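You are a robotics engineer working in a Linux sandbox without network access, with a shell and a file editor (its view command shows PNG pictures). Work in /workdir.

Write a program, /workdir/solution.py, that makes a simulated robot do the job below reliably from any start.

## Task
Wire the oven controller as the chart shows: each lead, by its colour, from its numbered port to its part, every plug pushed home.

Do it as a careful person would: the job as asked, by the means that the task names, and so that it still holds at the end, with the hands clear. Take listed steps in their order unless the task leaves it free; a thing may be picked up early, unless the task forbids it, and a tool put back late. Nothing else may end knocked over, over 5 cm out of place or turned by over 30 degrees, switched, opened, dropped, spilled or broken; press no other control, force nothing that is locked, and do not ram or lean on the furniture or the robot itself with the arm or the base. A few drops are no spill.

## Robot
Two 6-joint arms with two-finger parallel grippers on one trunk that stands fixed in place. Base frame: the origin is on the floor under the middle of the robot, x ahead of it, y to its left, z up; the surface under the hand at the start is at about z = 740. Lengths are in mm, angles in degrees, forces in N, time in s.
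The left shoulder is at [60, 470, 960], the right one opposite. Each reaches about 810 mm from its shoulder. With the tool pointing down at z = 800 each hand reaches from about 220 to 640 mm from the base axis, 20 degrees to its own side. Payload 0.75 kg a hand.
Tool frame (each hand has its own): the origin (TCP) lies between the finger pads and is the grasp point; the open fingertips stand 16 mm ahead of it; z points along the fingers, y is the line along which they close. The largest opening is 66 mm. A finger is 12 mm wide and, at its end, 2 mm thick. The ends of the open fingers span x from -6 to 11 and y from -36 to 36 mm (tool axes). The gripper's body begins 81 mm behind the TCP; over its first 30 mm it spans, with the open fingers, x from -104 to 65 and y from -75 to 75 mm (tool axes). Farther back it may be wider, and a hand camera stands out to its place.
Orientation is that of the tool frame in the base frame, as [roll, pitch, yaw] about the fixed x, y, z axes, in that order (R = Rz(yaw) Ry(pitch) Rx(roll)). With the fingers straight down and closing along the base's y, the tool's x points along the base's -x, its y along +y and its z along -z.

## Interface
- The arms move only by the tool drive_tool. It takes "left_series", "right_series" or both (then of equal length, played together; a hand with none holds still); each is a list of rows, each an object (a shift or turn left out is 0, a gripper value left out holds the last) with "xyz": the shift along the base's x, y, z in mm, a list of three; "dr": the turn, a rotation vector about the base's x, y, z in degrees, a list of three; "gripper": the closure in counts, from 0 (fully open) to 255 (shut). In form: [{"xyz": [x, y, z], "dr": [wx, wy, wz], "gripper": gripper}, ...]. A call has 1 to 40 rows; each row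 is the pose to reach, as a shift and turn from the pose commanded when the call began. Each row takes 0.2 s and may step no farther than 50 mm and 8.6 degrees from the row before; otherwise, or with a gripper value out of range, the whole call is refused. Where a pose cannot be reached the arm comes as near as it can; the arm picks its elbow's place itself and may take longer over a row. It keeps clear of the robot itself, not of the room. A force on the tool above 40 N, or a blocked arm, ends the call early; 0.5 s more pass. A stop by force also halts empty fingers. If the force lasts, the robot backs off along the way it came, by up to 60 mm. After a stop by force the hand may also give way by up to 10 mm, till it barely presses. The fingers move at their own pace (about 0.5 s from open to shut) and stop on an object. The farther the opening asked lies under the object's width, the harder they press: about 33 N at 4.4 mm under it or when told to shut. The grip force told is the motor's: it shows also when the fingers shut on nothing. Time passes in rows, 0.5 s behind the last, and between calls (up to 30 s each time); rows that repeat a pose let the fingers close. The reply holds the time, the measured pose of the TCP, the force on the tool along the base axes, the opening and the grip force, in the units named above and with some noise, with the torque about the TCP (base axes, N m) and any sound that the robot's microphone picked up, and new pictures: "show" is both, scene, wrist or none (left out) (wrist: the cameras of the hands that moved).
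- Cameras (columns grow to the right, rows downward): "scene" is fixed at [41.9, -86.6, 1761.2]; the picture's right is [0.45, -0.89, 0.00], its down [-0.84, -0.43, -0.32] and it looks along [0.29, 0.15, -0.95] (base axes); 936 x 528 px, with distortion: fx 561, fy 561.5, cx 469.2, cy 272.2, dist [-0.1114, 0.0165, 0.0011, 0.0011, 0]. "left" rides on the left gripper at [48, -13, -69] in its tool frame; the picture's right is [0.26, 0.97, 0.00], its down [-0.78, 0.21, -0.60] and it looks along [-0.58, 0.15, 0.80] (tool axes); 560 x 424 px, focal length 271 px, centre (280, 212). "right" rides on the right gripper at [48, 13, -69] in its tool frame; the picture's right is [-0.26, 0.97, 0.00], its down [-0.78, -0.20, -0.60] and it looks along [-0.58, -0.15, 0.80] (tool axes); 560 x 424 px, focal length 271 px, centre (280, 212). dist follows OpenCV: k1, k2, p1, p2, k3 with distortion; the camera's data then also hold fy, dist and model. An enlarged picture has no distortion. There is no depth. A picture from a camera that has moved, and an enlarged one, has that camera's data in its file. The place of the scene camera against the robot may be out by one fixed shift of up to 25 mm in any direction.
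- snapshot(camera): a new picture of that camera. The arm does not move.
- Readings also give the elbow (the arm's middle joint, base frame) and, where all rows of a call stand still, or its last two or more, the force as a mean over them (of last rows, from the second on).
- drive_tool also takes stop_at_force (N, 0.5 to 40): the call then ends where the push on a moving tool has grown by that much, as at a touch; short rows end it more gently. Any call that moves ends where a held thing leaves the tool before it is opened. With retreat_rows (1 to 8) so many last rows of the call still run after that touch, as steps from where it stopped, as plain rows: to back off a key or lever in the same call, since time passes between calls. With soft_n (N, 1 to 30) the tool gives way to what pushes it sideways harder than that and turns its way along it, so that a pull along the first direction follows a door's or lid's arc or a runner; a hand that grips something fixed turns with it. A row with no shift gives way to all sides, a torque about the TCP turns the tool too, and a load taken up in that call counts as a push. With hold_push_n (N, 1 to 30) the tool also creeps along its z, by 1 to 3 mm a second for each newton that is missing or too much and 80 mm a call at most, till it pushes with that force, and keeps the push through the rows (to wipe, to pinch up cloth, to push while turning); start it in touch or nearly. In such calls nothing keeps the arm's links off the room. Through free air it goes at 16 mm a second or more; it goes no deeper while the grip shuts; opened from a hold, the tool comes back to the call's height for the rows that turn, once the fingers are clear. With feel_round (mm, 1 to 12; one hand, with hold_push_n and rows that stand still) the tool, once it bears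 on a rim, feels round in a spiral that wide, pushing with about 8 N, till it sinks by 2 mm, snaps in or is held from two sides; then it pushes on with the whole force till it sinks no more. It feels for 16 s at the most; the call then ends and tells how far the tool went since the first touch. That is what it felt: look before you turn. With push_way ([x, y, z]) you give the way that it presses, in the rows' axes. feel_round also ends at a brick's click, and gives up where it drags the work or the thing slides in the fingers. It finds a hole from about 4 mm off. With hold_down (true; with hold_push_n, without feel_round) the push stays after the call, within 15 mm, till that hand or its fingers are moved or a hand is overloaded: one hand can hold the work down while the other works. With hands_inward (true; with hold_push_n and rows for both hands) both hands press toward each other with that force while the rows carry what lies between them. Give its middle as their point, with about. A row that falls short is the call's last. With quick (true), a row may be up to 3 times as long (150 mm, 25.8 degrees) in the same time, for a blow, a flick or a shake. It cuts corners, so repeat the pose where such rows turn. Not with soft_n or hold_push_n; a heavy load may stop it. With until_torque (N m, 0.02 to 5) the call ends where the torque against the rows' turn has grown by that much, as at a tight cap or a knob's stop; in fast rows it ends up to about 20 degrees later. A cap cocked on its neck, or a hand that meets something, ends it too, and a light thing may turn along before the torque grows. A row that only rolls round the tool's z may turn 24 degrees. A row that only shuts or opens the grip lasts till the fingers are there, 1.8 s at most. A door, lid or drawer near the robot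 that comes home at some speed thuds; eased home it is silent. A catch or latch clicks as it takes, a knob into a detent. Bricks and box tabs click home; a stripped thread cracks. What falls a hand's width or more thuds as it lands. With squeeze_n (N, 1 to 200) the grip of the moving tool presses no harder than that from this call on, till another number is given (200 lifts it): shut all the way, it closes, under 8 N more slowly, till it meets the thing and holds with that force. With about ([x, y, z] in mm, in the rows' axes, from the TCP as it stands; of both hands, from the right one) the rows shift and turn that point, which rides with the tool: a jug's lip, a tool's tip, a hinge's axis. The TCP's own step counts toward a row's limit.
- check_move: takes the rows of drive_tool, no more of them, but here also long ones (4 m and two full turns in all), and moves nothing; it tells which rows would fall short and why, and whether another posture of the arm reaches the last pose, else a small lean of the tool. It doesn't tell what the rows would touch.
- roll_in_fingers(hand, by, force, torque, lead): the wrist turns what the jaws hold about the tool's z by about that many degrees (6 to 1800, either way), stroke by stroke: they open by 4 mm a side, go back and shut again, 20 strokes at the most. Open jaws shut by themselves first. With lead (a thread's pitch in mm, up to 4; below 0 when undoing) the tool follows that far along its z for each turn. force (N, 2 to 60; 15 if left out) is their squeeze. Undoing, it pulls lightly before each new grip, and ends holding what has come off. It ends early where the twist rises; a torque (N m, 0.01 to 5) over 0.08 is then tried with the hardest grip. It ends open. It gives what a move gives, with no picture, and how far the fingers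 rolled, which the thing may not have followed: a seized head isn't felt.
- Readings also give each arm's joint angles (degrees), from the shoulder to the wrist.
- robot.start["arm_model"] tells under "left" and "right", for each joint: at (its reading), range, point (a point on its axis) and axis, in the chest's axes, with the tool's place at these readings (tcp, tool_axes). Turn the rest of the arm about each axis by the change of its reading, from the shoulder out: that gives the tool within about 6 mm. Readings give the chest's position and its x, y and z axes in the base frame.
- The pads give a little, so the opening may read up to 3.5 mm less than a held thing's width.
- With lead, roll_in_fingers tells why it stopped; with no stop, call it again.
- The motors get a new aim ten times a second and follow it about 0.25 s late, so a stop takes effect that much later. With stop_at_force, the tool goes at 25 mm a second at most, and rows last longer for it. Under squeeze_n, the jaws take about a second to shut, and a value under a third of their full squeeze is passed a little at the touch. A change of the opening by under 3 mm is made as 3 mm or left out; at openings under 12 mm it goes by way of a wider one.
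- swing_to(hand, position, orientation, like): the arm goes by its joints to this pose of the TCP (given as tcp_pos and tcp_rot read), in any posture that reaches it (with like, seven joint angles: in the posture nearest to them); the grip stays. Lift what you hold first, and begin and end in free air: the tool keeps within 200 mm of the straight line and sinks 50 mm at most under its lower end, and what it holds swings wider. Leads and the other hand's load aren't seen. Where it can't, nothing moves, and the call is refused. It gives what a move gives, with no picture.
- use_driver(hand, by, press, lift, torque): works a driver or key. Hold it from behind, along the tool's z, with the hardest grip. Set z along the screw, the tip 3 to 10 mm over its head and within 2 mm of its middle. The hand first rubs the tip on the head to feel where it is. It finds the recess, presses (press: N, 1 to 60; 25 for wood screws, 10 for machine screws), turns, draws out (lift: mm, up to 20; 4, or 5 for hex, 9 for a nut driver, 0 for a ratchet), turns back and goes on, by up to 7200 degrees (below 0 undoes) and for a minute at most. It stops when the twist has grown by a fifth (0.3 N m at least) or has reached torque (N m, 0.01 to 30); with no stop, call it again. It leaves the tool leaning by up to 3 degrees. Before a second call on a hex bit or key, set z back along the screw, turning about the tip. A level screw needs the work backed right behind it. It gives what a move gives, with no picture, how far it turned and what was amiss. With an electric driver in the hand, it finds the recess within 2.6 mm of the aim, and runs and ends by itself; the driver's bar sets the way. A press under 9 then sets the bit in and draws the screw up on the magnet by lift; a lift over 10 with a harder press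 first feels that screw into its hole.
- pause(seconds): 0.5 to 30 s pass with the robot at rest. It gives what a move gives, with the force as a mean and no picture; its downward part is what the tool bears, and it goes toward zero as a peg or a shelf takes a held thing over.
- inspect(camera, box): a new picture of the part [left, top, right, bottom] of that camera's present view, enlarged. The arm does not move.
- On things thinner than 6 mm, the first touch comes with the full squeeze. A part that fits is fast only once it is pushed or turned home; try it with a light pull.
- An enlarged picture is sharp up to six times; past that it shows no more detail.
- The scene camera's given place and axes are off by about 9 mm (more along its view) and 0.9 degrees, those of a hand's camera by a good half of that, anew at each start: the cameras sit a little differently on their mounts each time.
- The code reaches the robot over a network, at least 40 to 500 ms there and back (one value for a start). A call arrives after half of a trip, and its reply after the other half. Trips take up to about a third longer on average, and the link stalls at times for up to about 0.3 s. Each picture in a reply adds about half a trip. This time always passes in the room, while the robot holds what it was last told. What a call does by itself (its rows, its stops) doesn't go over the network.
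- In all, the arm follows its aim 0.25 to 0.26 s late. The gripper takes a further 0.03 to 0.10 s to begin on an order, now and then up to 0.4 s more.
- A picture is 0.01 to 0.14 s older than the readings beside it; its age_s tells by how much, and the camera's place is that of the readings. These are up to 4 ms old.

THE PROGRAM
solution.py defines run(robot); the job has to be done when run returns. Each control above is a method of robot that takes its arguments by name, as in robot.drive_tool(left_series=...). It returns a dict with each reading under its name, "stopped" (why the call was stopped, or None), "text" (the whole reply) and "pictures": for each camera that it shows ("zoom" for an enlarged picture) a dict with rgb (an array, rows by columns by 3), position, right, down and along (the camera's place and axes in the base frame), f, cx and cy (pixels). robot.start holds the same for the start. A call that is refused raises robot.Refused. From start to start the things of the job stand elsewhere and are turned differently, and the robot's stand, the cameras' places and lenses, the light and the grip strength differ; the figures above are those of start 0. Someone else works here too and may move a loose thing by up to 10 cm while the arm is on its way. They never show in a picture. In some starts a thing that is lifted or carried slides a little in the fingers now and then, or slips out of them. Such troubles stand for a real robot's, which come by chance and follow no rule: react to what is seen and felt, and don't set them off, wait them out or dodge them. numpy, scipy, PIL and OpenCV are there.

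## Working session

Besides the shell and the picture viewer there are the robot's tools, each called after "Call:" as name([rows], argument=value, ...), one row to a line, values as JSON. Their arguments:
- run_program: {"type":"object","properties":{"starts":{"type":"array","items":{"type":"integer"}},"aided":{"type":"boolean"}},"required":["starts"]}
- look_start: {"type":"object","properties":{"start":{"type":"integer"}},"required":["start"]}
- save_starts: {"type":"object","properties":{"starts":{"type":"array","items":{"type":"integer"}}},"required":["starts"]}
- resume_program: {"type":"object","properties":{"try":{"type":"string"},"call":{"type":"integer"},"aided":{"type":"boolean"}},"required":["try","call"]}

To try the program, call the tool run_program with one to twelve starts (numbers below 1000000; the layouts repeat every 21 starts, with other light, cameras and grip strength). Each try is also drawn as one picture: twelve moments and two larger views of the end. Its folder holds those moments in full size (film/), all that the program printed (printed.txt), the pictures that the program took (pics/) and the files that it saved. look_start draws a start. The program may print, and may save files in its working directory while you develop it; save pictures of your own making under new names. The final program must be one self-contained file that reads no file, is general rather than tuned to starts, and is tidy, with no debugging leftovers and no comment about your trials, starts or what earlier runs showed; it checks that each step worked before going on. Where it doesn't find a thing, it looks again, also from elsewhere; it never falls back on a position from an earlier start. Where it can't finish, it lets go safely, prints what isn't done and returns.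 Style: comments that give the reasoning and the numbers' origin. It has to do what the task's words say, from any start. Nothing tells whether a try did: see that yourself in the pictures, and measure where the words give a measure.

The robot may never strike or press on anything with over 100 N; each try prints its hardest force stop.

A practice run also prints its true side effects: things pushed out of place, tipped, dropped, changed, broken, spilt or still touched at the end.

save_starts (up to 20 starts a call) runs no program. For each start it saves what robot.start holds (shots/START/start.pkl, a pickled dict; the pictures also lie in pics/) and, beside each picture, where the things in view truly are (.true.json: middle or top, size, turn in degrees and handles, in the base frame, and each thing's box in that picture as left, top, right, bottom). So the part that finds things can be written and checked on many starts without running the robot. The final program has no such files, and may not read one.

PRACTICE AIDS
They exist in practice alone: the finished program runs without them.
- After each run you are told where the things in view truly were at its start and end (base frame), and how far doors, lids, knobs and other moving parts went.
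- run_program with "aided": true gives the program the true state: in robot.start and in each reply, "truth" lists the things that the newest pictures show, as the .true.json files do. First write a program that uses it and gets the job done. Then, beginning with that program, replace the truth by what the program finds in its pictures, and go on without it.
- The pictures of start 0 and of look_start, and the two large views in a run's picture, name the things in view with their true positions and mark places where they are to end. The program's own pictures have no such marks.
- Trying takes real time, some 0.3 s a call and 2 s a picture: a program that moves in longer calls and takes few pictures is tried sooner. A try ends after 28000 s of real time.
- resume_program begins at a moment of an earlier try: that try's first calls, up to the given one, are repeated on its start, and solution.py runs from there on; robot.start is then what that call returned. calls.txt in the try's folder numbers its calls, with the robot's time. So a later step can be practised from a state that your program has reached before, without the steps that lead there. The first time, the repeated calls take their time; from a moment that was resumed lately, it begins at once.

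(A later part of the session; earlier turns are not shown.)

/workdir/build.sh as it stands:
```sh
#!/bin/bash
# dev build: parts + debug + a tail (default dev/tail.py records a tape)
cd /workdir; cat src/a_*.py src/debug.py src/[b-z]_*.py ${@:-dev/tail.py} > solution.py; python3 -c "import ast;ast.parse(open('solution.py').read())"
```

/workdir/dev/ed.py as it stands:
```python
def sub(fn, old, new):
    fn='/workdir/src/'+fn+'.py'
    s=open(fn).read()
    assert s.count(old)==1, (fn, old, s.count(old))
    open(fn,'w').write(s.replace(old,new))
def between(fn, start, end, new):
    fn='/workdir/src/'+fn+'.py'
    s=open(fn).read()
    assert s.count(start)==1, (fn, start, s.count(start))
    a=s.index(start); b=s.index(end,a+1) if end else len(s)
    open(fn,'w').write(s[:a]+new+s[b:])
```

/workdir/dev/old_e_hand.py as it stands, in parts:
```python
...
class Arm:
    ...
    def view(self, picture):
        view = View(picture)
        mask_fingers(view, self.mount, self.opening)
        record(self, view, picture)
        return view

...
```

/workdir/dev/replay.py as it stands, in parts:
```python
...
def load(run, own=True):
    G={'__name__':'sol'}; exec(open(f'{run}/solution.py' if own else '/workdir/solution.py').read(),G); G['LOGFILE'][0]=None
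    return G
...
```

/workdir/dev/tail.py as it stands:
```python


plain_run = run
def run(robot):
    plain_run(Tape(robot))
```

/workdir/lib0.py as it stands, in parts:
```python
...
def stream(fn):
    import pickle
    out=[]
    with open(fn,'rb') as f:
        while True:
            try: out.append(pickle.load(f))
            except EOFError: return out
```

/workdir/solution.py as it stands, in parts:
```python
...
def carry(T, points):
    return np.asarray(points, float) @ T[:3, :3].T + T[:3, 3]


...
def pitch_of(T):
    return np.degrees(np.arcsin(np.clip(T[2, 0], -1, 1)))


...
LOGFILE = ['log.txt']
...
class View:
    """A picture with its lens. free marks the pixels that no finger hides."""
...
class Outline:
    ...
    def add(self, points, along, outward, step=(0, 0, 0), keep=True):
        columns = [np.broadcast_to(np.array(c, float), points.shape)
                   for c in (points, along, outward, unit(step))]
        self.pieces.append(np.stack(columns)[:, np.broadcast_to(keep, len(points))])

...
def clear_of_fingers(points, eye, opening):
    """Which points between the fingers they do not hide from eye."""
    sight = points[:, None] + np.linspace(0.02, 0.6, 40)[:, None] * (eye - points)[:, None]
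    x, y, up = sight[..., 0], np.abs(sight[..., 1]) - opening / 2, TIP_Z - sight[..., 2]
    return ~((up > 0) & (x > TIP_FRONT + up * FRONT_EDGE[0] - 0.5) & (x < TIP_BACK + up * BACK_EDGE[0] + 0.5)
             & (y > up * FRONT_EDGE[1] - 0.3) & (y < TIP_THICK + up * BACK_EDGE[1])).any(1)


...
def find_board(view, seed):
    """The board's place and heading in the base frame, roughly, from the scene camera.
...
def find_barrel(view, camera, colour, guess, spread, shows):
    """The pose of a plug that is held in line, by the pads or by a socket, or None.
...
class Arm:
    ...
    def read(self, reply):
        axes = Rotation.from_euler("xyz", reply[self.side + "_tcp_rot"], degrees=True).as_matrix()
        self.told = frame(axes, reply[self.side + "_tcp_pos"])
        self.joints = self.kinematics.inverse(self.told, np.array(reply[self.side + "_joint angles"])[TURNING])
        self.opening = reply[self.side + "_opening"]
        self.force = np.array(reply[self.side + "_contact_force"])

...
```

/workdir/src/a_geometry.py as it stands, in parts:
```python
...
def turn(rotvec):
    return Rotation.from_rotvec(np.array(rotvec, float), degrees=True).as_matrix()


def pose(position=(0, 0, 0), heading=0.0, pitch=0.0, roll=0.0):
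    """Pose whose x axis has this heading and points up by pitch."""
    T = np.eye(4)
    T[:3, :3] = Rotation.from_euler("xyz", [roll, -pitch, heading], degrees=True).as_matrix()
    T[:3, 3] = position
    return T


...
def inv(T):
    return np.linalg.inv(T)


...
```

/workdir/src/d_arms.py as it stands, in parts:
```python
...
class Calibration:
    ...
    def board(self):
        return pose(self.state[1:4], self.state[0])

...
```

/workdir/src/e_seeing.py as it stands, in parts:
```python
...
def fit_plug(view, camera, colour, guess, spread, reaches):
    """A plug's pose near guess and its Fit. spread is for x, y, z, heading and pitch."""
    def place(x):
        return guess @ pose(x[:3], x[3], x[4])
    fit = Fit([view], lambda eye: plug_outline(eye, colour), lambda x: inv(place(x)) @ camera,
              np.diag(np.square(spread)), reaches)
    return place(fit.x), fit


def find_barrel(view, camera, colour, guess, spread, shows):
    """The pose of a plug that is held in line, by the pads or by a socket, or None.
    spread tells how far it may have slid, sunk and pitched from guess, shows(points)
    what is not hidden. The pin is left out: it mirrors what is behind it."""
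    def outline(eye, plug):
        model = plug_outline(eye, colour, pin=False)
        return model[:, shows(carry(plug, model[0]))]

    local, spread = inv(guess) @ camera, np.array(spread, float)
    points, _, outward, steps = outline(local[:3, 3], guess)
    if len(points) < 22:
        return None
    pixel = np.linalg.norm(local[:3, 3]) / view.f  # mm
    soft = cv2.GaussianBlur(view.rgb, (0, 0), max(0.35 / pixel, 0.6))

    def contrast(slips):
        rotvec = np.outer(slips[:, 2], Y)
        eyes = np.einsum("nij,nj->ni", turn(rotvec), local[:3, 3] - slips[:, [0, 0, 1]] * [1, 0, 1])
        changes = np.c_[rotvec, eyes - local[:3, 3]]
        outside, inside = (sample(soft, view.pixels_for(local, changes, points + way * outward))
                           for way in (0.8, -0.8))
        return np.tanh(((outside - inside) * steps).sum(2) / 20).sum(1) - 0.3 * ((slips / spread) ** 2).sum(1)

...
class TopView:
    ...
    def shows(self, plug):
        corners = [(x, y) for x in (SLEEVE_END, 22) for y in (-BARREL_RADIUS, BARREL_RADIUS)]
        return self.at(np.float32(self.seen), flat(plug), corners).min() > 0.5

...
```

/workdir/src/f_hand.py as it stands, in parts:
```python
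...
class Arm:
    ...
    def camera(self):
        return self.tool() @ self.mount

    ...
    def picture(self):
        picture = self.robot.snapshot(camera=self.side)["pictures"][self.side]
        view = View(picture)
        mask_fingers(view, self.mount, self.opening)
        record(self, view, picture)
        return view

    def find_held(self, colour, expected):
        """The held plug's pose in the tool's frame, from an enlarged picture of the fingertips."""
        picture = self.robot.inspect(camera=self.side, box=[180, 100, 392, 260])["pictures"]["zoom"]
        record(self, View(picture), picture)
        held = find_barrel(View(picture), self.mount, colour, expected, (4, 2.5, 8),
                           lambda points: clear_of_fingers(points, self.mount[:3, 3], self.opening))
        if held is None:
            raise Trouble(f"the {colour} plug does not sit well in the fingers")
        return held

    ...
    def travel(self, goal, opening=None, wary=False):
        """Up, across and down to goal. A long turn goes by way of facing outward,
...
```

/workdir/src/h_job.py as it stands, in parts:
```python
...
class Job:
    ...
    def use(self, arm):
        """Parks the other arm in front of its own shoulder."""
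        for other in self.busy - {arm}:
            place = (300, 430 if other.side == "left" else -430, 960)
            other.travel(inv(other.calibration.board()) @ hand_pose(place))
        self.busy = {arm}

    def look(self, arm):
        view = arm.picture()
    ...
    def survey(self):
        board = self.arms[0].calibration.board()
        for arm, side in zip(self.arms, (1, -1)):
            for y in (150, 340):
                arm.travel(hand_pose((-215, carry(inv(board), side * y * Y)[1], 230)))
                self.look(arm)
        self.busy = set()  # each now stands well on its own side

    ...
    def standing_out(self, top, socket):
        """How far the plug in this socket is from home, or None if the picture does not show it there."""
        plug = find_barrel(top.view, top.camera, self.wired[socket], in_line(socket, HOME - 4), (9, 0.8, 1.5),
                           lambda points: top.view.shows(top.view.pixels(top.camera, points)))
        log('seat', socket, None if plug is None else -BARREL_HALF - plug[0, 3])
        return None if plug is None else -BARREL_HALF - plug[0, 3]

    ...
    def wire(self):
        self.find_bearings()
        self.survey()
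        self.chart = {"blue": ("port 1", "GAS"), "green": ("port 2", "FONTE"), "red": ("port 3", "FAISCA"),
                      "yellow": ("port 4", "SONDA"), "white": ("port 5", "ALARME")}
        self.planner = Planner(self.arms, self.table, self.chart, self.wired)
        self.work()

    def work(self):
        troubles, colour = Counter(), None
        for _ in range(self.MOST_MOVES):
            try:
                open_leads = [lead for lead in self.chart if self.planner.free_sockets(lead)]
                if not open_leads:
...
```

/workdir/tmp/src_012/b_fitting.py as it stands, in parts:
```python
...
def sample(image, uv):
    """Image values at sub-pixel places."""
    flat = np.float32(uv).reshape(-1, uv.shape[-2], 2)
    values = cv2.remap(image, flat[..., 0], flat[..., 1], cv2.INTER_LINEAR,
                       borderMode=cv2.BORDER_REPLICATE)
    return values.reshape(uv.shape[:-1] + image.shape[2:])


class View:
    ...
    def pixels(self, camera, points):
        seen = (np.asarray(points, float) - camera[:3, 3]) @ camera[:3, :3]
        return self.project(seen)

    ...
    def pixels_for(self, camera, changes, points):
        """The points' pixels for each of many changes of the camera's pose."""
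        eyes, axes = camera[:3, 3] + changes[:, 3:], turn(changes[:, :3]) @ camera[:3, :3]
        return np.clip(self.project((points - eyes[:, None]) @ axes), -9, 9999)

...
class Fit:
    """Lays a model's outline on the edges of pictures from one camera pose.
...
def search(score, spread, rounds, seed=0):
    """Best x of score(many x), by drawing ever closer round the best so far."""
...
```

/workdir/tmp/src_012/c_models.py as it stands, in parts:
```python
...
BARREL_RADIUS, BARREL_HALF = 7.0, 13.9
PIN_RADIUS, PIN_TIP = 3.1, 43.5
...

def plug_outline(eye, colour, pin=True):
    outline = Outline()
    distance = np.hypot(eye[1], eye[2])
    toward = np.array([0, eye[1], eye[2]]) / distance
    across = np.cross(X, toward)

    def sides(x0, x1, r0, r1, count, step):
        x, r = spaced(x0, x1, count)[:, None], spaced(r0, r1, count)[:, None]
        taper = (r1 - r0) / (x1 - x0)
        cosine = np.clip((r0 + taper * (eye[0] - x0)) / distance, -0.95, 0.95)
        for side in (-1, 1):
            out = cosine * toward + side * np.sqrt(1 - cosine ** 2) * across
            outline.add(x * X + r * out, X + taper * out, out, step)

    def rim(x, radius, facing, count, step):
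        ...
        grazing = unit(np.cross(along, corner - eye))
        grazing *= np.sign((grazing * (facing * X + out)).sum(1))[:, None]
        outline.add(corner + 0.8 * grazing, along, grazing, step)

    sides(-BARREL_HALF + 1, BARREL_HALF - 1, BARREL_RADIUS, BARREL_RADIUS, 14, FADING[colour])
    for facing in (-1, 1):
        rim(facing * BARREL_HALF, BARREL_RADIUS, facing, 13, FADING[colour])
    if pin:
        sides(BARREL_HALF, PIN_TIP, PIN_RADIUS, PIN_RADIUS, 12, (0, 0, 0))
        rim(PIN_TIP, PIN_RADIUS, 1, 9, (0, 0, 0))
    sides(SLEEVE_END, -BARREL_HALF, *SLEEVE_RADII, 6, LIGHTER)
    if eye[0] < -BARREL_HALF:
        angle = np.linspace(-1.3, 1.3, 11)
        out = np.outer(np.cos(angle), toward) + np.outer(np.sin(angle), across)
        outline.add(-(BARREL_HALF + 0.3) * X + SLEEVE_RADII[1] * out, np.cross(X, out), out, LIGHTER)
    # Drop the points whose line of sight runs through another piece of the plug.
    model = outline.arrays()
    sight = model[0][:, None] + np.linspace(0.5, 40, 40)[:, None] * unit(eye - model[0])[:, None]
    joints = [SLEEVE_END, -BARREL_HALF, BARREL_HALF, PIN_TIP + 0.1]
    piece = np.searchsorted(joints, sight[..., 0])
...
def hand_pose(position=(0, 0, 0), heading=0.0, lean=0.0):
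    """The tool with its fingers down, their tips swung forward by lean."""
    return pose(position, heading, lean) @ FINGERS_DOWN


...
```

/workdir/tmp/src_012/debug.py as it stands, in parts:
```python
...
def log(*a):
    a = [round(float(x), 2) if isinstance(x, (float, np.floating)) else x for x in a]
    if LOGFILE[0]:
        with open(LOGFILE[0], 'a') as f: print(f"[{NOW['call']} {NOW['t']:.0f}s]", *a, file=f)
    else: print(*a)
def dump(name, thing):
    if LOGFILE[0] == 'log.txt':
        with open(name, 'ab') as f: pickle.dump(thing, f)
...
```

View /workdir/tmp/m.png

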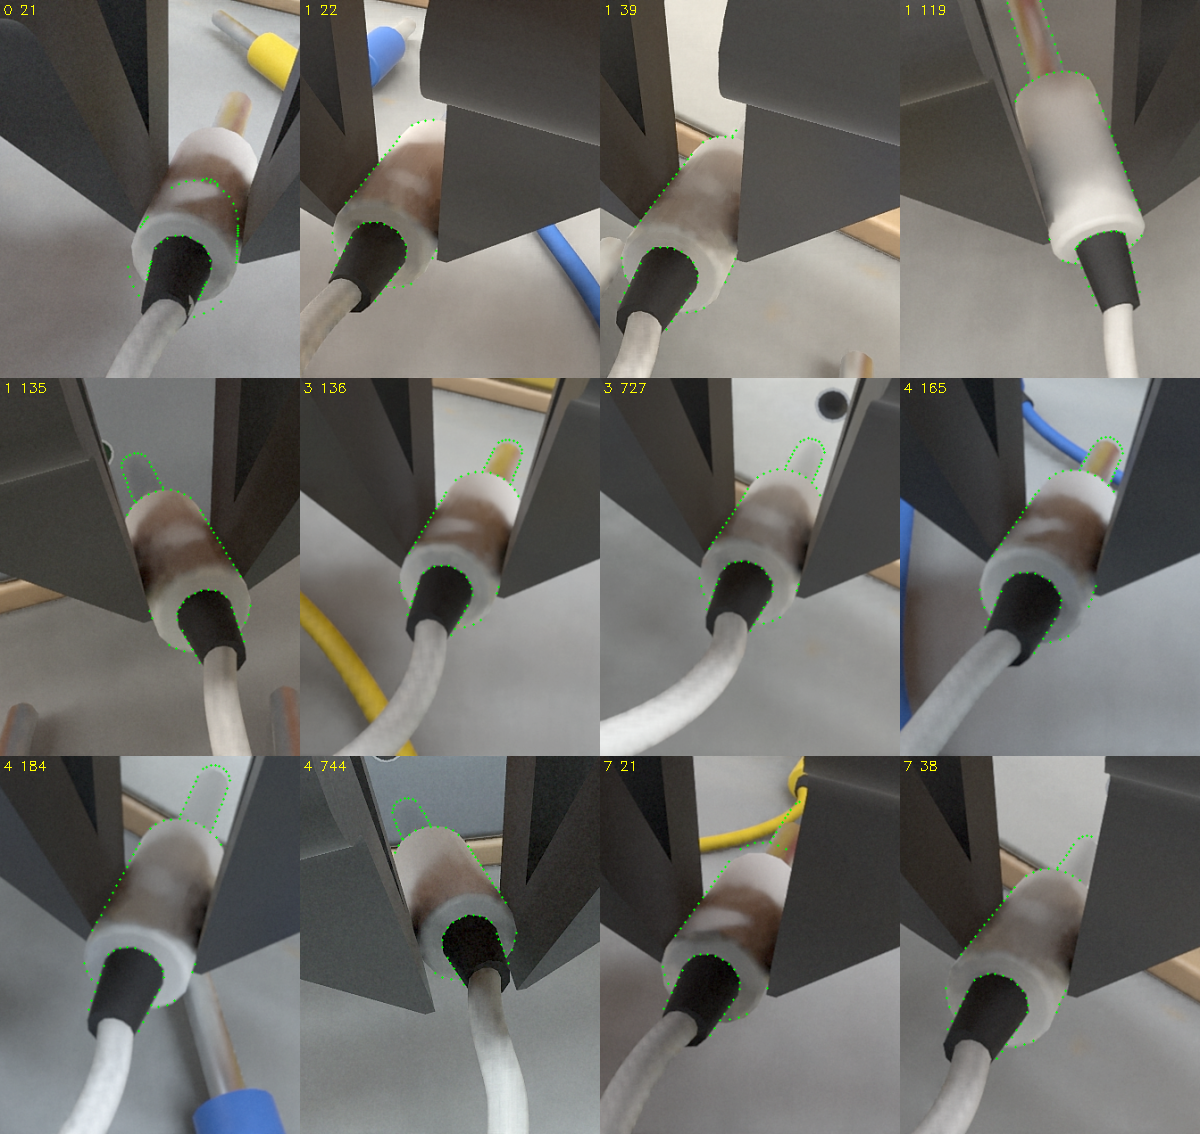

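```bash
cd /workdir && cat > dev/t35.py <<'EOF'
import pickle,sys
exec(open('solution.py').read()); LOGFILE[0]=None
L=[]; log=lambda *a:L.append(a)
D=pickle.load(open('tmp/held_a.pkl','rb'))+pickle.load(open('tmp/held_b.pkl','rb'))
D=[d for d in D if 'pic' in d and d['truth']]
E=[];seen=set()
for d in D:
    key=(d['run'],d['colour'],round(d['tool'][1,3]/20),round(d['tool'][0,3]/40))
    if key in seen: continue
    seen.add(key)
    c=carry(d['board']@d['tool']@d['expected'],9.75*X)
    t=[t for t in d['truth'] if 'plug' in t['name']]
    if not t: continue
    t=min(t,key=lambda t:np.linalg.norm(np.array(t['centre'])-c))
    if np.linalg.norm(np.array(t['centre'])-c)>30: continue
    d['t']=t; d['view']=View(dict(d['pic'],rgb=cv2.imdecode(d['pic']['rgb'],1))); E.append(d)
def evaluate(fn,show=False):
    R=[]
    for d in E:
        held=fn(d); t=d['t']
        if held is None: R.append((d['colour']=='white',np.nan,np.nan,np.nan)); 
        else:
            P=d['tool']@held; p=pitch_of(P); dz=carry(P,9.75*X)[2]-(t['centre'][2]-740)
            tilt=t['tilt'] if np.isscalar(t['tilt']) else 0
            dp=p-np.sign(p)*abs(tilt)
            R.append((d['colour']=='white',dz,dp,dz+33.7*np.radians(dp)))
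        if show: print(d['run'][14:],d['n'],d['colour'],np.array(R[-1][1:]),round(p,1),t['tilt'],L[-1][-2],round(L[-1][-1],2))
    R=np.array(R,float)
    for w in (0,1):
        r=R[R[:,0]==w,1:]; print('white' if w else 'other',len(r),'none',np.isnan(r[:,0]).sum(),'median',np.nanmedian(r,0),'abs 50/90/100',*np.nanpercentile(abs(r),[50,90,100],axis=0))
def current(d): return find_barrel(d['view'],d['mount'],d['colour'],d['expected'],(4,2.5,8),lambda p:clear_of_fingers(p,d['mount'][:3,3],d['opening']))
if __name__=='__main__':
    print(E[0]['t']); evaluate(current,True)
EOF
python3 dev/t35.py | cut -c1-250
```

```text
{'name': 'white plug', 'centre': [301.0, -97.0, 766.0], 'size': [14.0, 14.0, 68.0], 'yaw': -115.0, 'tilt': 90, 'foot_top_z': [757.0, 774.0]}
0 21 white [-9.99 68.63 30.37] -21.4 90 35 0.59
1 22 white [ 0.97 89.71 53.73] -0.3 90 37 0.76
1 39 white [  0.79 -89.65 -51.94] 0.3 90 46 0.88
1 119 white [  0.7  -89.61 -52.01] 0.4 90 47 0.82
1 135 white [ 0.05 82.6  48.63] -3.4 86 50 0.89
1 215 yellow [ 1.01 89.96 53.93] -0.0 90 48 0.86
1 234 yellow [  0.6  -89.23 -51.88] 1.8 91 44 0.8
1 252 yellow [ -0.   -89.93 -52.89] 0.1 90 44 0.86
1 311 yellow [ 0.48 86.7  51.48] -1.3 88 42 0.82
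1 364 green [ 0.65 84.73 50.49] -2.3 87 34 0.61
1 389 red [  0.58 -89.04 -51.8 ] 1.0 90 41 0.77
1 430 red [  0.55 -89.54 -52.11] 0.5 90 46 0.9
1 480 green [  0.36 -89.62 -52.35] 0.4 90 52 0.9
1 516 red [-0.15 74.64 43.75] -8.4 83 36 0.84
1 532 red [ 0.54 82.05 48.8 ] -4.0 86 37 0.66
1 591 green [ -0.01 -90.08 -52.99] 0.9 91 36 0.69
1 722 green [ -0.64 -89.56 -53.32] 0.4 90 31 0.6
1 775 blue [  0.28 -89.76 -52.51] 2.2 92 39 0.68
1 823 blue [ -0.25 -89.81 -53.08] 0.2 90 42 0.82
3 39 yellow [ -0.81 -89.   -53.16] 1.0 90 47 0.81
3 56 yellow [ -0.33 -89.71 -53.1 ] 0.3 90 47 0.81
3 136 white [ -0.63 -89.85 -53.48] 0.1 90 44 0.77
3 176 yellow [ 1.42 86.9  52.54] -1.1 88 40 0.71
3 213 blue [  1.48 -89.46 -51.14] 0.5 90 46 0.79
3 265 blue [ -0.96 -89.09 -53.37] 0.9 90 41 0.76
3 300 green [ -1.93 -88.98 -54.27] 1.0 90 36 0.63
3 342 green [ -0.31 -89.6  -53.01] 3.4 93 34 0.6
3 376 red [ -0.02 -88.95 -52.34] 2.0 91 48 0.81
3 392 green [-0.05 84.42 49.61] -2.6 87 39 0.68
3 446 red [  1.21 -89.6  -51.49] 0.4 90 43 0.74
3 522 red [  0.37 -89.27 -52.13] 0.7 90 42 0.74
3 645 white [nan nan nan] 0.7 97 25 0.43
3 727 white [  1.63 -89.7  -51.13] 0.3 90 42 0.75
4 22 yellow [  0.2  -89.19 -52.26] 0.8 90 48 0.84
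4 39 yellow [ -0.68 -89.63 -53.4 ] 0.4 90 45 0.78
4 115 yellow [ -0.85 -89.91 -53.74] 0.1 90 37 0.9
4 131 yellow [-0.07 88.88 52.2 ] -0.1 89 42 0.75
4 165 white [-0.33 88.81 51.9 ] -0.2 89 41 0.72
4 184 white [  0.42 -89.79 -52.39] 1.2 91 44 0.79
4 267 blue [  0.03 -89.81 -52.8 ] 0.2 90 41 0.72
4 322 blue [ -0.55 -89.61 -53.25] 0.4 90 43 0.75
4 386 red [  0.68 -89.04 -51.69] 3.0 92 47 0.8
4 404 red [ 0.36 88.92 52.66] -0.1 89 41 0.72
4 463 red [-0.22 85.76 50.22] -3.2 89 39 0.93
4 479 red [ 0.13 88.3  52.06] -0.7 89 49 0.88
4 546 green [  0.36 -89.96 -52.55] 1.0 91 36 0.62
4 604 green [  0.33 -88.96 -52.  ] 1.0 90 35 0.65
4 683 green [ 0.52 88.75 52.72] -0.2 89 36 0.67
4 744 white [-0.55 69.87 40.55] -10.1 80 45 0.82
7 21 white [  3.7  -84.86 -46.21] 5.1 90 30 0.57
7 38 white [-0.06 86.8  50.99] -1.2 88 42 0.75
7 127 yellow [ 0.32 88.84 52.58] -0.2 89 50 0.91
7 144 yellow [  0.43 -89.84 -52.41] 0.2 90 45 0.8
7 200 yellow [ 0.13 82.22 48.49] -3.8 86 39 0.72
7 281 blue [  1.18 -89.69 -51.58] 0.3 90 43 0.77
7 337 blue [ -0.17 -89.46 -52.78] 0.5 90 41 0.75
7 374 red [  1.35 -89.15 -51.08] 1.8 91 52 0.93
7 393 red [ 0.85 88.83 53.09] -0.2 89 40 0.74
7 458 green [ -0.46 -89.1  -52.87] 0.9 90 37 0.65
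11 22 white [  1.1  -89.89 -51.77] 0.1 90 45 0.79
11 39 white [nan nan nan] 0.1 90 25 0.43
11 56 blue [  0.97 -89.46 -51.65] 1.5 91 39 0.71
11 152 white [  1.67 -89.27 -50.84] 0.7 90 46 0.81
11 233 yellow [ -1.08 -89.3  -53.6 ] 0.7 90 44 0.79
11 249 yellow [-0.05 88.26 51.87] -0.7 89 39 0.7
11 288 yellow [  0.29 -89.49 -52.34] 0.5 90 41 0.8
11 345 blue [  1.01 -89.44 -51.6 ] 0.6 90 47 0.82
11 385 blue [-0.68 82.76 48.  ] -3.2 86 38 0.69
other 52 none 0 median [  0.24 -89.17 -51.94] abs 50/90/100 [ 0.47 89.21 52.35] [ 1.17 89.83 53.36] [ 1.93 90.08 54.27]
white 16 none 2 median [  0.56 -87.07 -48.52] abs 50/90/100 [ 0.75 89.44 51.45] [ 3.09 89.84 53.16] [ 9.99 89.89 53.73]
```

```bash
cd /workdir && sed -i 's/dp=p-np.sign(p)\*abs(tilt)/dp=p-(tilt-90)/' dev/t35.py && cat > dev/t36.py <<'EOF'
__name__='x'
exec(open('dev/t35.py').read())
evaluate(current)
def variant(unsigned, pin, way, cap, sleeve_w):
  def fb(view, camera, colour, guess, spread, shows):
    def outline(eye, plug):
        model = plug_outline(eye, colour, pin=pin)
        if unsigned and colour=='white':
            model[3, model[3].sum(1) < 0] = 0
        return model[:, shows(carry(plug, model[0]))]
    local, spread = inv(guess) @ camera, np.array(spread, float)
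    points, _, outward, steps = outline(local[:3, 3], guess)
    pixel = np.linalg.norm(local[:3, 3]) / view.f  # mm
    soft = cv2.GaussianBlur(view.rgb, (0, 0), max(0.44*way / pixel, 0.6))
    w=np.where(steps.sum(1)>1.5,sleeve_w,1)
    def contrast(slips):
        rotvec = np.outer(slips[:, 2], Y)
        eyes = np.einsum("nij,nj->ni", turn(rotvec), local[:3, 3] - slips[:, [0, 0, 1]] * [1, 0, 1])
        changes = np.c_[rotvec, eyes - local[:3, 3]]
        outside, inside = (sample(soft, view.pixels_for(local, changes, points + k * outward)) for k in (way, -way))
        s=np.where(steps.any(1), ((outside - inside) * steps).sum(2), np.linalg.norm(outside-inside,axis=2))
        return (w*np.tanh(s / cap)).sum(1) - 0.3 * ((slips / spread) ** 2).sum(1)
    (x, z, pitch), _ = search(contrast, spread, [(1, 3000), (0.25, 800), (0.08, 400)])
    rough = guess @ pose((x, 0, z), pitch=pitch)
    def place(x):
        return rough @ pose(x[:3], x[3], x[4])
    fit = Fit([view], lambda eye: outline(eye, rough), lambda x: inv(place(x)) @ camera,
              np.diag(np.square([1.5, 0.5, spread[1] / 2, 0.8, spread[2] / 2])),
              np.array([2.5, 1.5, 1, 0.8]) * max(view.f / 271, 2))
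    log('barrel', colour, np.array([x, z, pitch]), fit.x, fit.found, fit.share)
    return place(fit.x) if fit.found >= 22 and fit.share > 0.5 else None
  return lambda d: fb(d['view'],d['mount'],d['colour'],d['expected'],(4,2.5,8),lambda p:clear_of_fingers(p,d['mount'][:3,3],d['opening']))
for v in [(1,False,.8,20,1),(1,True,.8,20,1),(1,False,.5,20,1),(1,True,.5,20,1),(1,True,.5,40,2),(1,False,.5,40,2)]:
    print(v); L.clear(); evaluate(variant(*v)); print('  share',np.percentile([l[-1] for l in L],[0,10,50]),'found',np.percentile([l[-2] for l in L],[0,10,50]))
EOF
python3 dev/t36.py | cut -c1-250
```

```text
other 52 none 0 median [0.24 0.52 0.48] abs 50/90/100 [0.47 0.54 0.63] [1.17 1.   1.36] [1.93 2.24 1.95]
white 16 none 2 median [0.56 0.32 0.67] abs 50/90/100 [0.75 0.37 0.86] [3.09 3.84 5.34] [ 9.99 21.37 22.56]
(1, False, 0.8, 20, 1)
other 52 none 0 median [0.24 0.53 0.48] abs 50/90/100 [0.47 0.54 0.64] [1.19 1.   1.42] [1.93 2.24 1.95]
white 16 none 0 median [-0.82 -1.42 -2.12] abs 50/90/100 [0.97 1.91 2.77] [3.83 6.41 6.66] [5.24 7.91 9.89]
  share [0.59 0.64 0.77] found [31.  35.7 42. ]
(1, True, 0.8, 20, 1)
other 52 none 1 median [0.08 0.18 0.24] abs 50/90/100 [0.37 0.4  0.53] [1.12 0.96 1.44] [2.31 3.38 2.36]
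white 16 none 1 median [ 0.58 -0.38  0.6 ] abs 50/90/100 [0.94 0.42 0.99] [1.8  0.93 2.25] [1.87 2.94 3.39]
  share [0.41 0.57 0.71] found [31.  41.7 51.5]
(1, False, 0.5, 20, 1)
other 52 none 0 median [0.26 0.51 0.48] abs 50/90/100 [0.48 0.54 0.63] [1.19 0.98 1.41] [1.94 2.28 1.94]
white 16 none 0 median [-0.53  0.11 -0.31] abs 50/90/100 [0.98 0.55 1.43] [2.1  5.43 5.04] [3.16 6.24 6.02]
  share [0.57 0.63 0.78] found [31.  35.7 42. ]
(1, True, 0.5, 20, 1)
other 52 none 0 median [0.14 0.19 0.24] abs 50/90/100 [0.44 0.39 0.53] [1.2  0.88 1.42] [2.28 1.97 2.08]
white 16 none 1 median [ 0.57 -0.4   0.59] abs 50/90/100 [0.95 0.42 0.99] [1.81 0.92 2.26] [1.89 2.96 3.43]
  share [0.44 0.58 0.71] found [31. 42. 52.]
(1, True, 0.5, 40, 2)
other 52 none 1 median [0.14 0.19 0.24] abs 50/90/100 [0.41 0.38 0.54] [1.25 0.92 1.45] [2.28 1.9  2.07]
white 16 none 1 median [-0.15 -0.26 -0.57] abs 50/90/100 [0.93 0.52 0.99] [1.72 2.24 3.1 ] [1.88 8.32 6.2 ]
  share [0.41 0.55 0.71] found [31.  40.7 51. ]
(1, False, 0.5, 40, 2)
other 52 none 0 median [0.27 0.49 0.49] abs 50/90/100 [0.48 0.53 0.64] [1.19 0.95 1.41] [1.93 2.31 1.95]
white 16 none 0 median [-0.46  0.12 -0.32] abs 50/90/100 [0.97 0.54 1.43] [2.23 6.   5.56] [4.76 6.96 8.42]
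  share [0.57 0.63 0.79] found [31. 36. 42.]
```

```bash
cd /workdir && python3 - <<'EOF'
s=open('dev/t36.py').read()
s=s.replace("evaluate(current)\n","").replace("fit.found >= 22 and fit.share > 0.5","fit.found >= 22 and fit.share > 0.35")
s=s[:s.index("for v in [")]
s+='''
E=[d for d in E if d['colour']=='white']
E+=[]
for v in [(0,True,.8,20,1),(0,True,.5,20,1),(0,True,.5,10,1),(1,True,.5,10,1),(1,True,.35,10,1)]:
    print(v); L.clear(); evaluate(variant(*v),v==(1,True,.5,10,1)); print('  share',np.percentile([l[-1] for l in L],[0,10,50]),'found',np.percentile([l[-2] for l in L],[0,10,50]))
ims=[]
for d in E[:16]:
    P=variant(1,True,.5,10,1)(d); v=d['view']
    im=np.ascontiguousarray(np.uint8(255*(v.rgb[...,::-1]/255.)**0.7))
    m=plug_outline((inv(P)@d['mount'])[:3,3],d['colour']); p=carry(P,m[0]); p=p[clear_of_fingers(p,d['mount'][:3,3],d['opening'])]
    for u in v.pixels(d['mount'],p): cv2.circle(im,tuple(np.int32(u.round())),1,(0,255,0),-1)
    im=np.ascontiguousarray(im[::-1,::-1]); h,w=im.shape[:2]; im=cv2.resize(im[:380,w//5:-w//5],(280,316),interpolation=cv2.INTER_AREA); cv2.putText(im,f"{d['run'][14:]} {d['n']}",(3,14),0,.45,(0,255,255),1); ims.append(im)
ims=[ims[k] for k in (0,1,2,6,7,11,12,14)]
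cv2.imwrite('tmp/m.png',np.vstack([np.hstack(ims[:4]),np.hstack(ims[4:])]))
'''
open('dev/t37.py','w').write(s)
EOF
python3 dev/t37.py 2>&1| grep -v -e Warn -e '^other' -e 'nanm' -e 'return' | cut -c1-250
```

```text
(0, True, 0.8, 20, 1)
white 16 none 0 median [ 0.39 -0.34  0.51] abs 50/90/100 [0.87 0.59 0.91] [1.81 0.93 1.95] [3.15 4.15 5.59]
  share [0.58 0.62 0.71] found [37.  41.5 54. ]
(0, True, 0.5, 20, 1)
white 16 none 0 median [ 0.4  -0.33  0.52] abs 50/90/100 [0.86 0.5  0.96] [1.78 0.79 1.73] [1.83 1.05 2.45]
  share [0.6  0.67 0.72] found [37. 47. 54.]
(0, True, 0.5, 10, 1)
white 16 none 0 median [ 0.4  -0.33  0.51] abs 50/90/100 [0.86 0.49 0.96] [1.78 0.79 1.74] [1.82 1.06 2.44]
  share [0.61 0.67 0.73] found [37.  47.  54.5]
(1, True, 0.5, 10, 1)
0 21 white [-1.88 -1.   -2.47] -1.0 90 58 0.73
1 22 white [0.57 0.1  0.63] 0.1 90 40 0.83
1 39 white [0.79 0.35 1.  ] 0.4 90 47 0.87
1 119 white [0.76 0.36 0.98] 0.4 90 59 0.81
1 135 white [ -5.12  -9.39 -10.65] -13.4 86 33 0.45
3 136 white [-0.95 -0.78 -1.41] -0.8 90 64 0.83
3 645 white [-0.7  -0.14 -0.78] 6.9 97 54 0.67
3 727 white [ 1.35 -0.4   1.12] -0.4 90 54 0.72
4 165 white [-0.95  0.04 -0.93] -1.0 89 61 0.78
4 184 white [-0.15 -0.71 -0.57] 0.3 91 59 0.73
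4 744 white [-0.88 -0.53 -1.19] -10.5 80 60 0.8
7 21 white [1.68 0.43 1.94] 0.4 90 53 0.84
7 38 white [-1.7  -2.95 -3.44] -5.0 88 45 0.68
11 22 white [ 0.94 -0.59  0.59] -0.6 90 63 0.82
11 39 white [ 1.89 -0.56  1.56] -0.6 90 60 0.81
11 152 white [ 1.13 -0.25  0.99] -0.2 90 58 0.71
white 16 none 0 median [ 0.21 -0.46  0.01] abs 50/90/100 [0.95 0.48 1.06] [1.89 1.98 2.95] [ 5.12  9.39 10.65]
  share [0.45 0.67 0.79] found [33.  42.5 58. ]
(1, True, 0.35, 10, 1)
white 16 none 0 median [ 0.31 -0.33  0.5 ] abs 50/90/100 [0.94 0.48 0.99] [1.8  0.9  2.21] [1.89 3.   3.49]
  share [0.65 0.69 0.8 ] found [40. 45. 58.]
```

View /workdir/tmp/m.png

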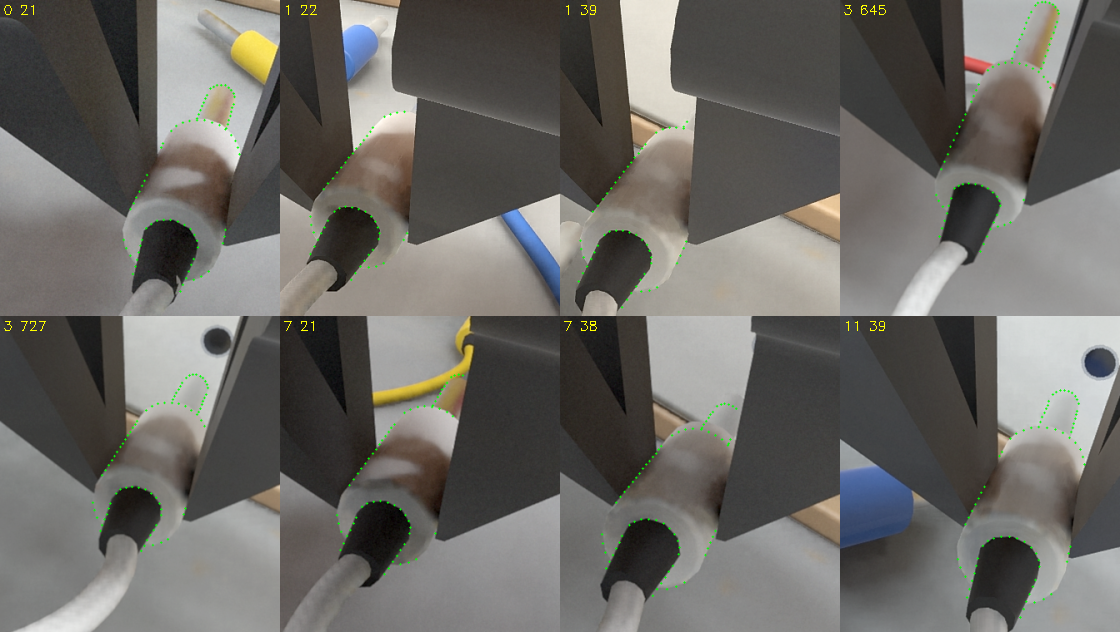

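```bash
cd /workdir && python3 - <<'EOF'
exec(open('dev/ed.py').read())
sub('c_models','def plug_outline(eye, colour, pin=True):','def plug_outline(eye, colour):')
sub('c_models','''    if pin:
        sides(BARREL_HALF, PIN_TIP, PIN_RADIUS, PIN_RADIUS, 12, (0, 0, 0))
        rim(PIN_TIP, PIN_RADIUS, 1, 9, (0, 0, 0))
''','''    sides(BARREL_HALF, PIN_TIP, PIN_RADIUS, PIN_RADIUS, 12, (0, 0, 0))  # bright metal may be lighter or darker
    rim(PIN_TIP, PIN_RADIUS, 1, 9, (0, 0, 0))
''')
sub('e_seeing','''    what is not hidden. The pin is left out: it mirrors what is behind it."""''','''    what is not hidden."""''')
sub('e_seeing','plug_outline(eye, colour, pin=False)','plug_outline(eye, colour)')
sub('e_seeing','max(0.35 / pixel, 0.6))','max(0.22 / pixel, 0.6))')
sub('e_seeing','''for way in (0.8, -0.8))
        return np.tanh(((outside - inside) * steps).sum(2) / 20).sum(1) - 0.3 * ((slips / spread) ** 2).sum(1)''',
'''for way in (0.5, -0.5))
        rise = np.where(steps.any(1), ((outside - inside) * steps).sum(2), np.linalg.norm(outside - inside, axis=2))
        return np.tanh(rise / 20).sum(1) - 0.3 * ((slips / spread) ** 2).sum(1)''')
sub('e_seeing','fit.found >= 22 and fit.share > 0.5 else','fit.found >= 22 and fit.share > 0.42 else')
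sub('h_job','''                           lambda points: top.view.shows(top.view.pixels(top.camera, points)))''','''                           lambda points: top.view.shows(top.view.pixels(top.camera, points)) & (points[:, 0] < 0.5))''')
EOF
./build.sh; grep -h barrel -A1 runs/012_start*/log.txt | grep -B1 seat | grep -v '^--' | paste - - | awk '{print $4,$(NF-6),$(NF-5),$(NF-1),$NF}' | sort -k3 -n | head -14
python3 - <<'EOF'
import pickle,cv2,numpy as np
ims=[]
for n in (0,2,5,8,13,17):
    s=pickle.load(open(f'/workdir/shots/{n}/start.pkl','rb')); ims.append(cv2.resize(s['pictures']['scene']['rgb'][...,::-1],(624,352),interpolation=cv2.INTER_AREA))
cv2.imwrite('/workdir/tmp/m.png',np.vstack([np.hstack(ims[k:k+2]) for k in (0,2,4)]))
EOF
ls runs/004_start0 runs/004_start0/pics | head -60
```

```text
blue 0.91 [358 1 9.1
blue 0.94 [339 1 11.32
blue 0.97 [374 1 -0.28
blue 1.0 [288 1 1.45
blue 1.0 [363 1 -0.08
blue 1.0 [849 1 -0.29
green 0.87 [623 2 10.17
green 0.9 [645 2 0.43
green 0.99 [365 2 0.1
green 1.0 [614 2 -0.39
red 0.89 [483 3 9.67
red 0.9 [467 3 10.08
red 0.91 [510 3 9.74
red 1.0 [418 3 -0.14
runs/004_start0:
calls.txt
film
film.png
log.pkl
pics
printed.txt
solution.py

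runs/004_start0/pics:
000_left.json
000_left.png
000_right.json
000_right.png
000_scene.json
000_scene.png
004_scene.json
004_scene.png
005_zoom.json
005_zoom.png
006_zoom.json
006_zoom.png
007_zoom.json
007_zoom.png
008_zoom.json
008_zoom.png
010_right.json
010_right.png
013_right.json
013_right.png
014_zoom.json
014_zoom.png
016_right.json
016_right.png
019_right.json
019_right.png
020_zoom.json
020_zoom.png
022_right.json
022_right.png
025_right.json
025_right.png
026_zoom.json
026_zoom.png
028_right.json
028_right.png
029_zoom.json
029_zoom.png
033_left.json
033_left.png
036_left.json
036_left.png
037_zoom.json
037_zoom.png
039_left.json
039_left.png
042_left.json
042_left.png
043_zoom.json
043_zoom.png
```

View /workdir/tmp/m.png

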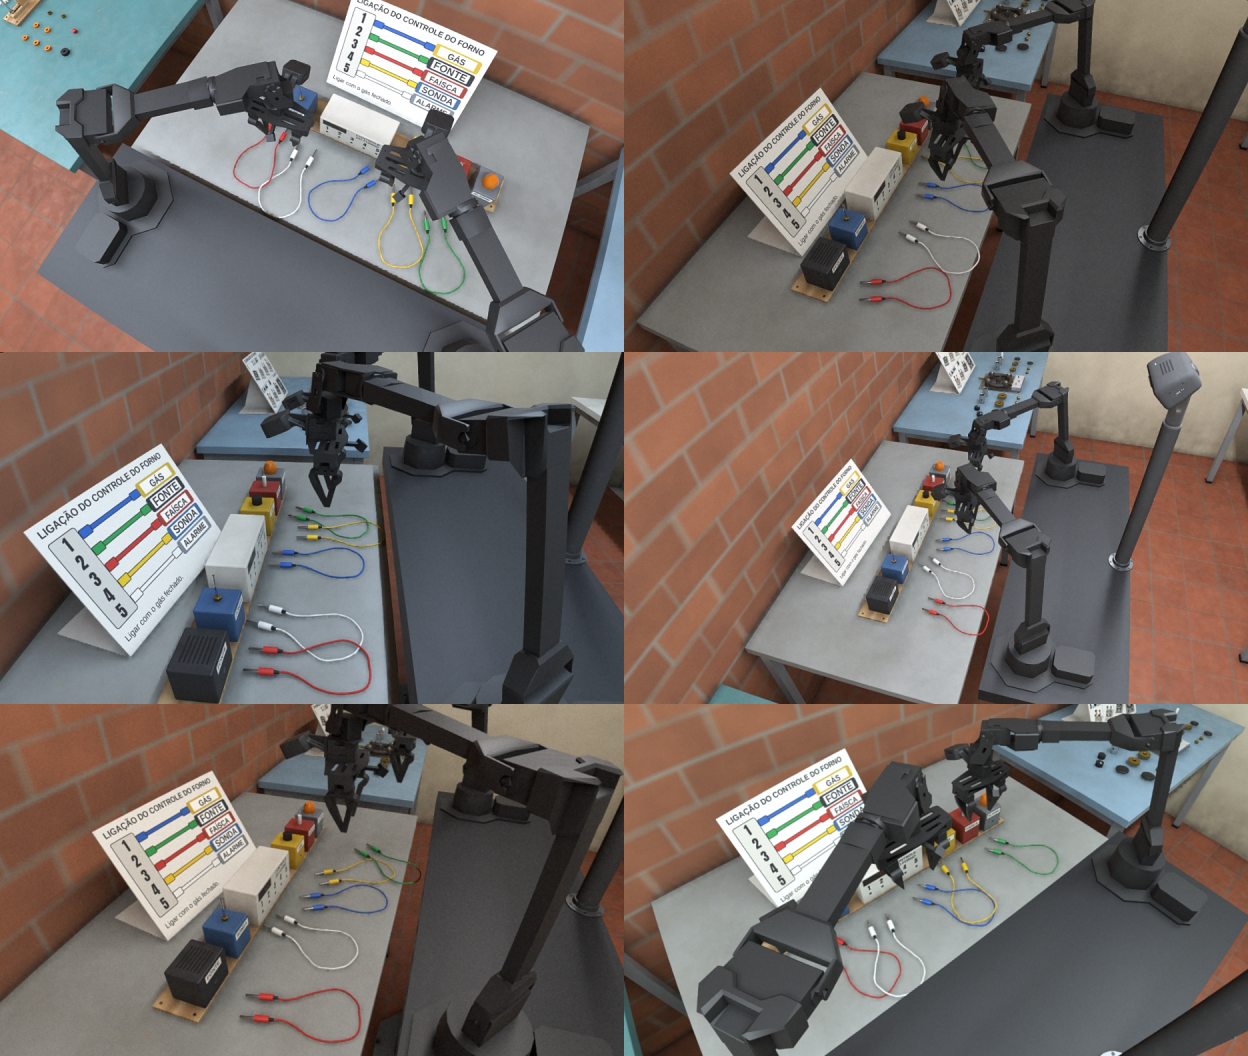

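```bash
cd /workdir && python3 - <<'EOF'
import pickle,json,glob,numpy as np
np.set_printoptions(suppress=True,precision=1)
exec(open('solution.py').read()); LOGFILE[0]=None
log=lambda *a:0
for n in range(20):
    s=pickle.load(open(f'shots/{n}/start.pkl','rb'))
    t=[t for f in glob.glob(f'shots/{n}/pics/*scene.true.json') for t in (lambda j: j if isinstance(j,list) else j.get('things',j))(json.load(open(f))) if 'chart' in t['name']]
    p,h=find_board(View(s['pictures']['scene']),0)
    if t: print(n,p[:2].round(),np.array(t[0]['centre'])-p,t[0]['yaw'],t[0]['size'] if n==0 else '')
EOF
```

```text
1 [530. 111.] [272.62 102.15 133.  ] -86.0 
10 [532.  50.] [221.93 -23.5  133.  ] -89.0 
```

```bash
cd /workdir && grep -l chart shots/*/pics/*.true.json | wc -l; python3 - <<'EOF'
import json,glob
for n in range(20):
    out=set()
    for f in glob.glob(f'/workdir/shots/{n}/pics/*.true.json'):
        j=json.load(open(f)); j=j if isinstance(j,list) else [v for v in j.values() if isinstance(v,list)][0]
        for t in j:
            if 'chart' in t['name']: out.add(str({k:v for k,v in t.items() if k not in('box','name')}))
    if out: print(n,out)
EOF
grep -h -o "'name': '[a-z ]*chart[^}]*}" -r runs/012_start*/printed.txt | head -3; python3 - <<'EOF'
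import sys; sys.path.insert(0,'/workdir')
from lib0 import stream
for n in (0,1,3,4,7,11):
    T=stream(f'/workdir/runs/012_start{n}/tape.pkl')
    print(n,{str(t['centre'])+str(t['yaw'])+str(t['size']) for _,_,r in T for t in (r.get('truth') or []) if 'chart' in t['name']})
EOF
```

```text
6
1 {"{'centre': [803.0, 213.0, 873.0], 'size': [420.0, 193.0, 265.0], 'yaw': -86.0, 'tilt': 0, 'foot_top_z': [740.0, 1005.0]}"}
10 {"{'centre': [754.0, 27.0, 873.0], 'size': [420.0, 193.0, 265.0], 'yaw': -89.0, 'tilt': 0, 'foot_top_z': [740.0, 1005.0]}"}
0 {'[759.0, -26.0, 873.0]-92.0[420.0, 193.0, 265.0]'}
1 {'[803.0, 213.0, 873.0]-86.0[420.0, 193.0, 265.0]'}
3 {'[767.0, 79.0, 873.0]-81.0[420.0, 193.0, 265.0]'}
4 {'[745.0, 76.0, 873.0]-84.0[420.0, 193.0, 265.0]'}
7 {'[815.0, 152.0, 873.0]-88.0[420.0, 193.0, 265.0]'}
11 {'[748.0, 154.0, 873.0]-102.0[420.0, 193.0, 265.0]'}
```

```bash
cd /workdir && python3 - <<'EOF'
exec(open('dev/ed.py').read())
sub('e_seeing','def find_barrel(view, camera, colour, guess, spread, shows):','def find_barrel(view, camera, colour, guess, spread, shows, least_share):')
sub('e_seeing','fit.share > 0.42 else','fit.share > least_share else')
sub('f_hand','self.mount[:3, 3], self.opening))','self.mount[:3, 3], self.opening), 0.42)')
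sub('h_job','& (points[:, 0] < 0.5))','& (points[:, 0] < 0.5), 0.6)')
sub('h_job','''        self.survey()
        self.chart =''','''        self.survey()
        for arm, side in zip(self.arms, (1, -1)):
            place = carry(inv(arm.calibration.board()), (310, side * 200, 1120))
            arm.travel(hand_pose(place, np.degrees(np.arctan2(20 - place[1], 260 - place[0])), 48))
            view = arm.picture()
            u, v = view.pixels(arm.camera(), (260, 20, 150))
            zoom = self.robot.inspect(camera=arm.side, box=[int(max(0, u - 150)), int(max(0, v - 100)), int(min(560, u + 150)), int(min(424, v + 100))])
            dump('chart.pkl', (arm.camera(), arm.mount, arm.opening, zoom['pictures']['zoom']))
            self.busy = {arm}
            self.use(None)
        self.chart =''')
sub('h_job','''        self.busy = {arm}

    def look(''','''        self.busy = {arm} - {None}

    def look(''')
EOF
./build.sh; python3 dev/t20.py 0 7 | cut -c1-420
```

```text
0 board [493.  15.] 10: | y-174R15>(-200,-4,0) *b-64L30>(-184,188,0) y-222R20>4 y-4L20>SONDA | b188L25>1 b-98R25>GAS | g-290R0>(-200,60,-25) g-335R25>2 g60L20>FONTE | w94L20>(-200,-116,0) w147L30>5 w-116R20>ALARME | r204L20>(-184,-20,25) r256L30>3 r-20R20>FAISCA 15 moves 2
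7 board [486.  17.] 10: | w101L25>(-184,-116,0) w147L30>5 w-116R20>ALARME | y-183R8>(-184,-20,-25) *b5L30>(-184,-116,-25) y-230R30>4 y-20L25>SONDA | b-116R25>GAS b44L25>1 | r252L8>(-184,-20,25) r296L30>3 *g-305R8>(-184,60,-25) r-20R20>FAISCA | g-356R25>2 g60L25>FONTE 15 moves 2
```

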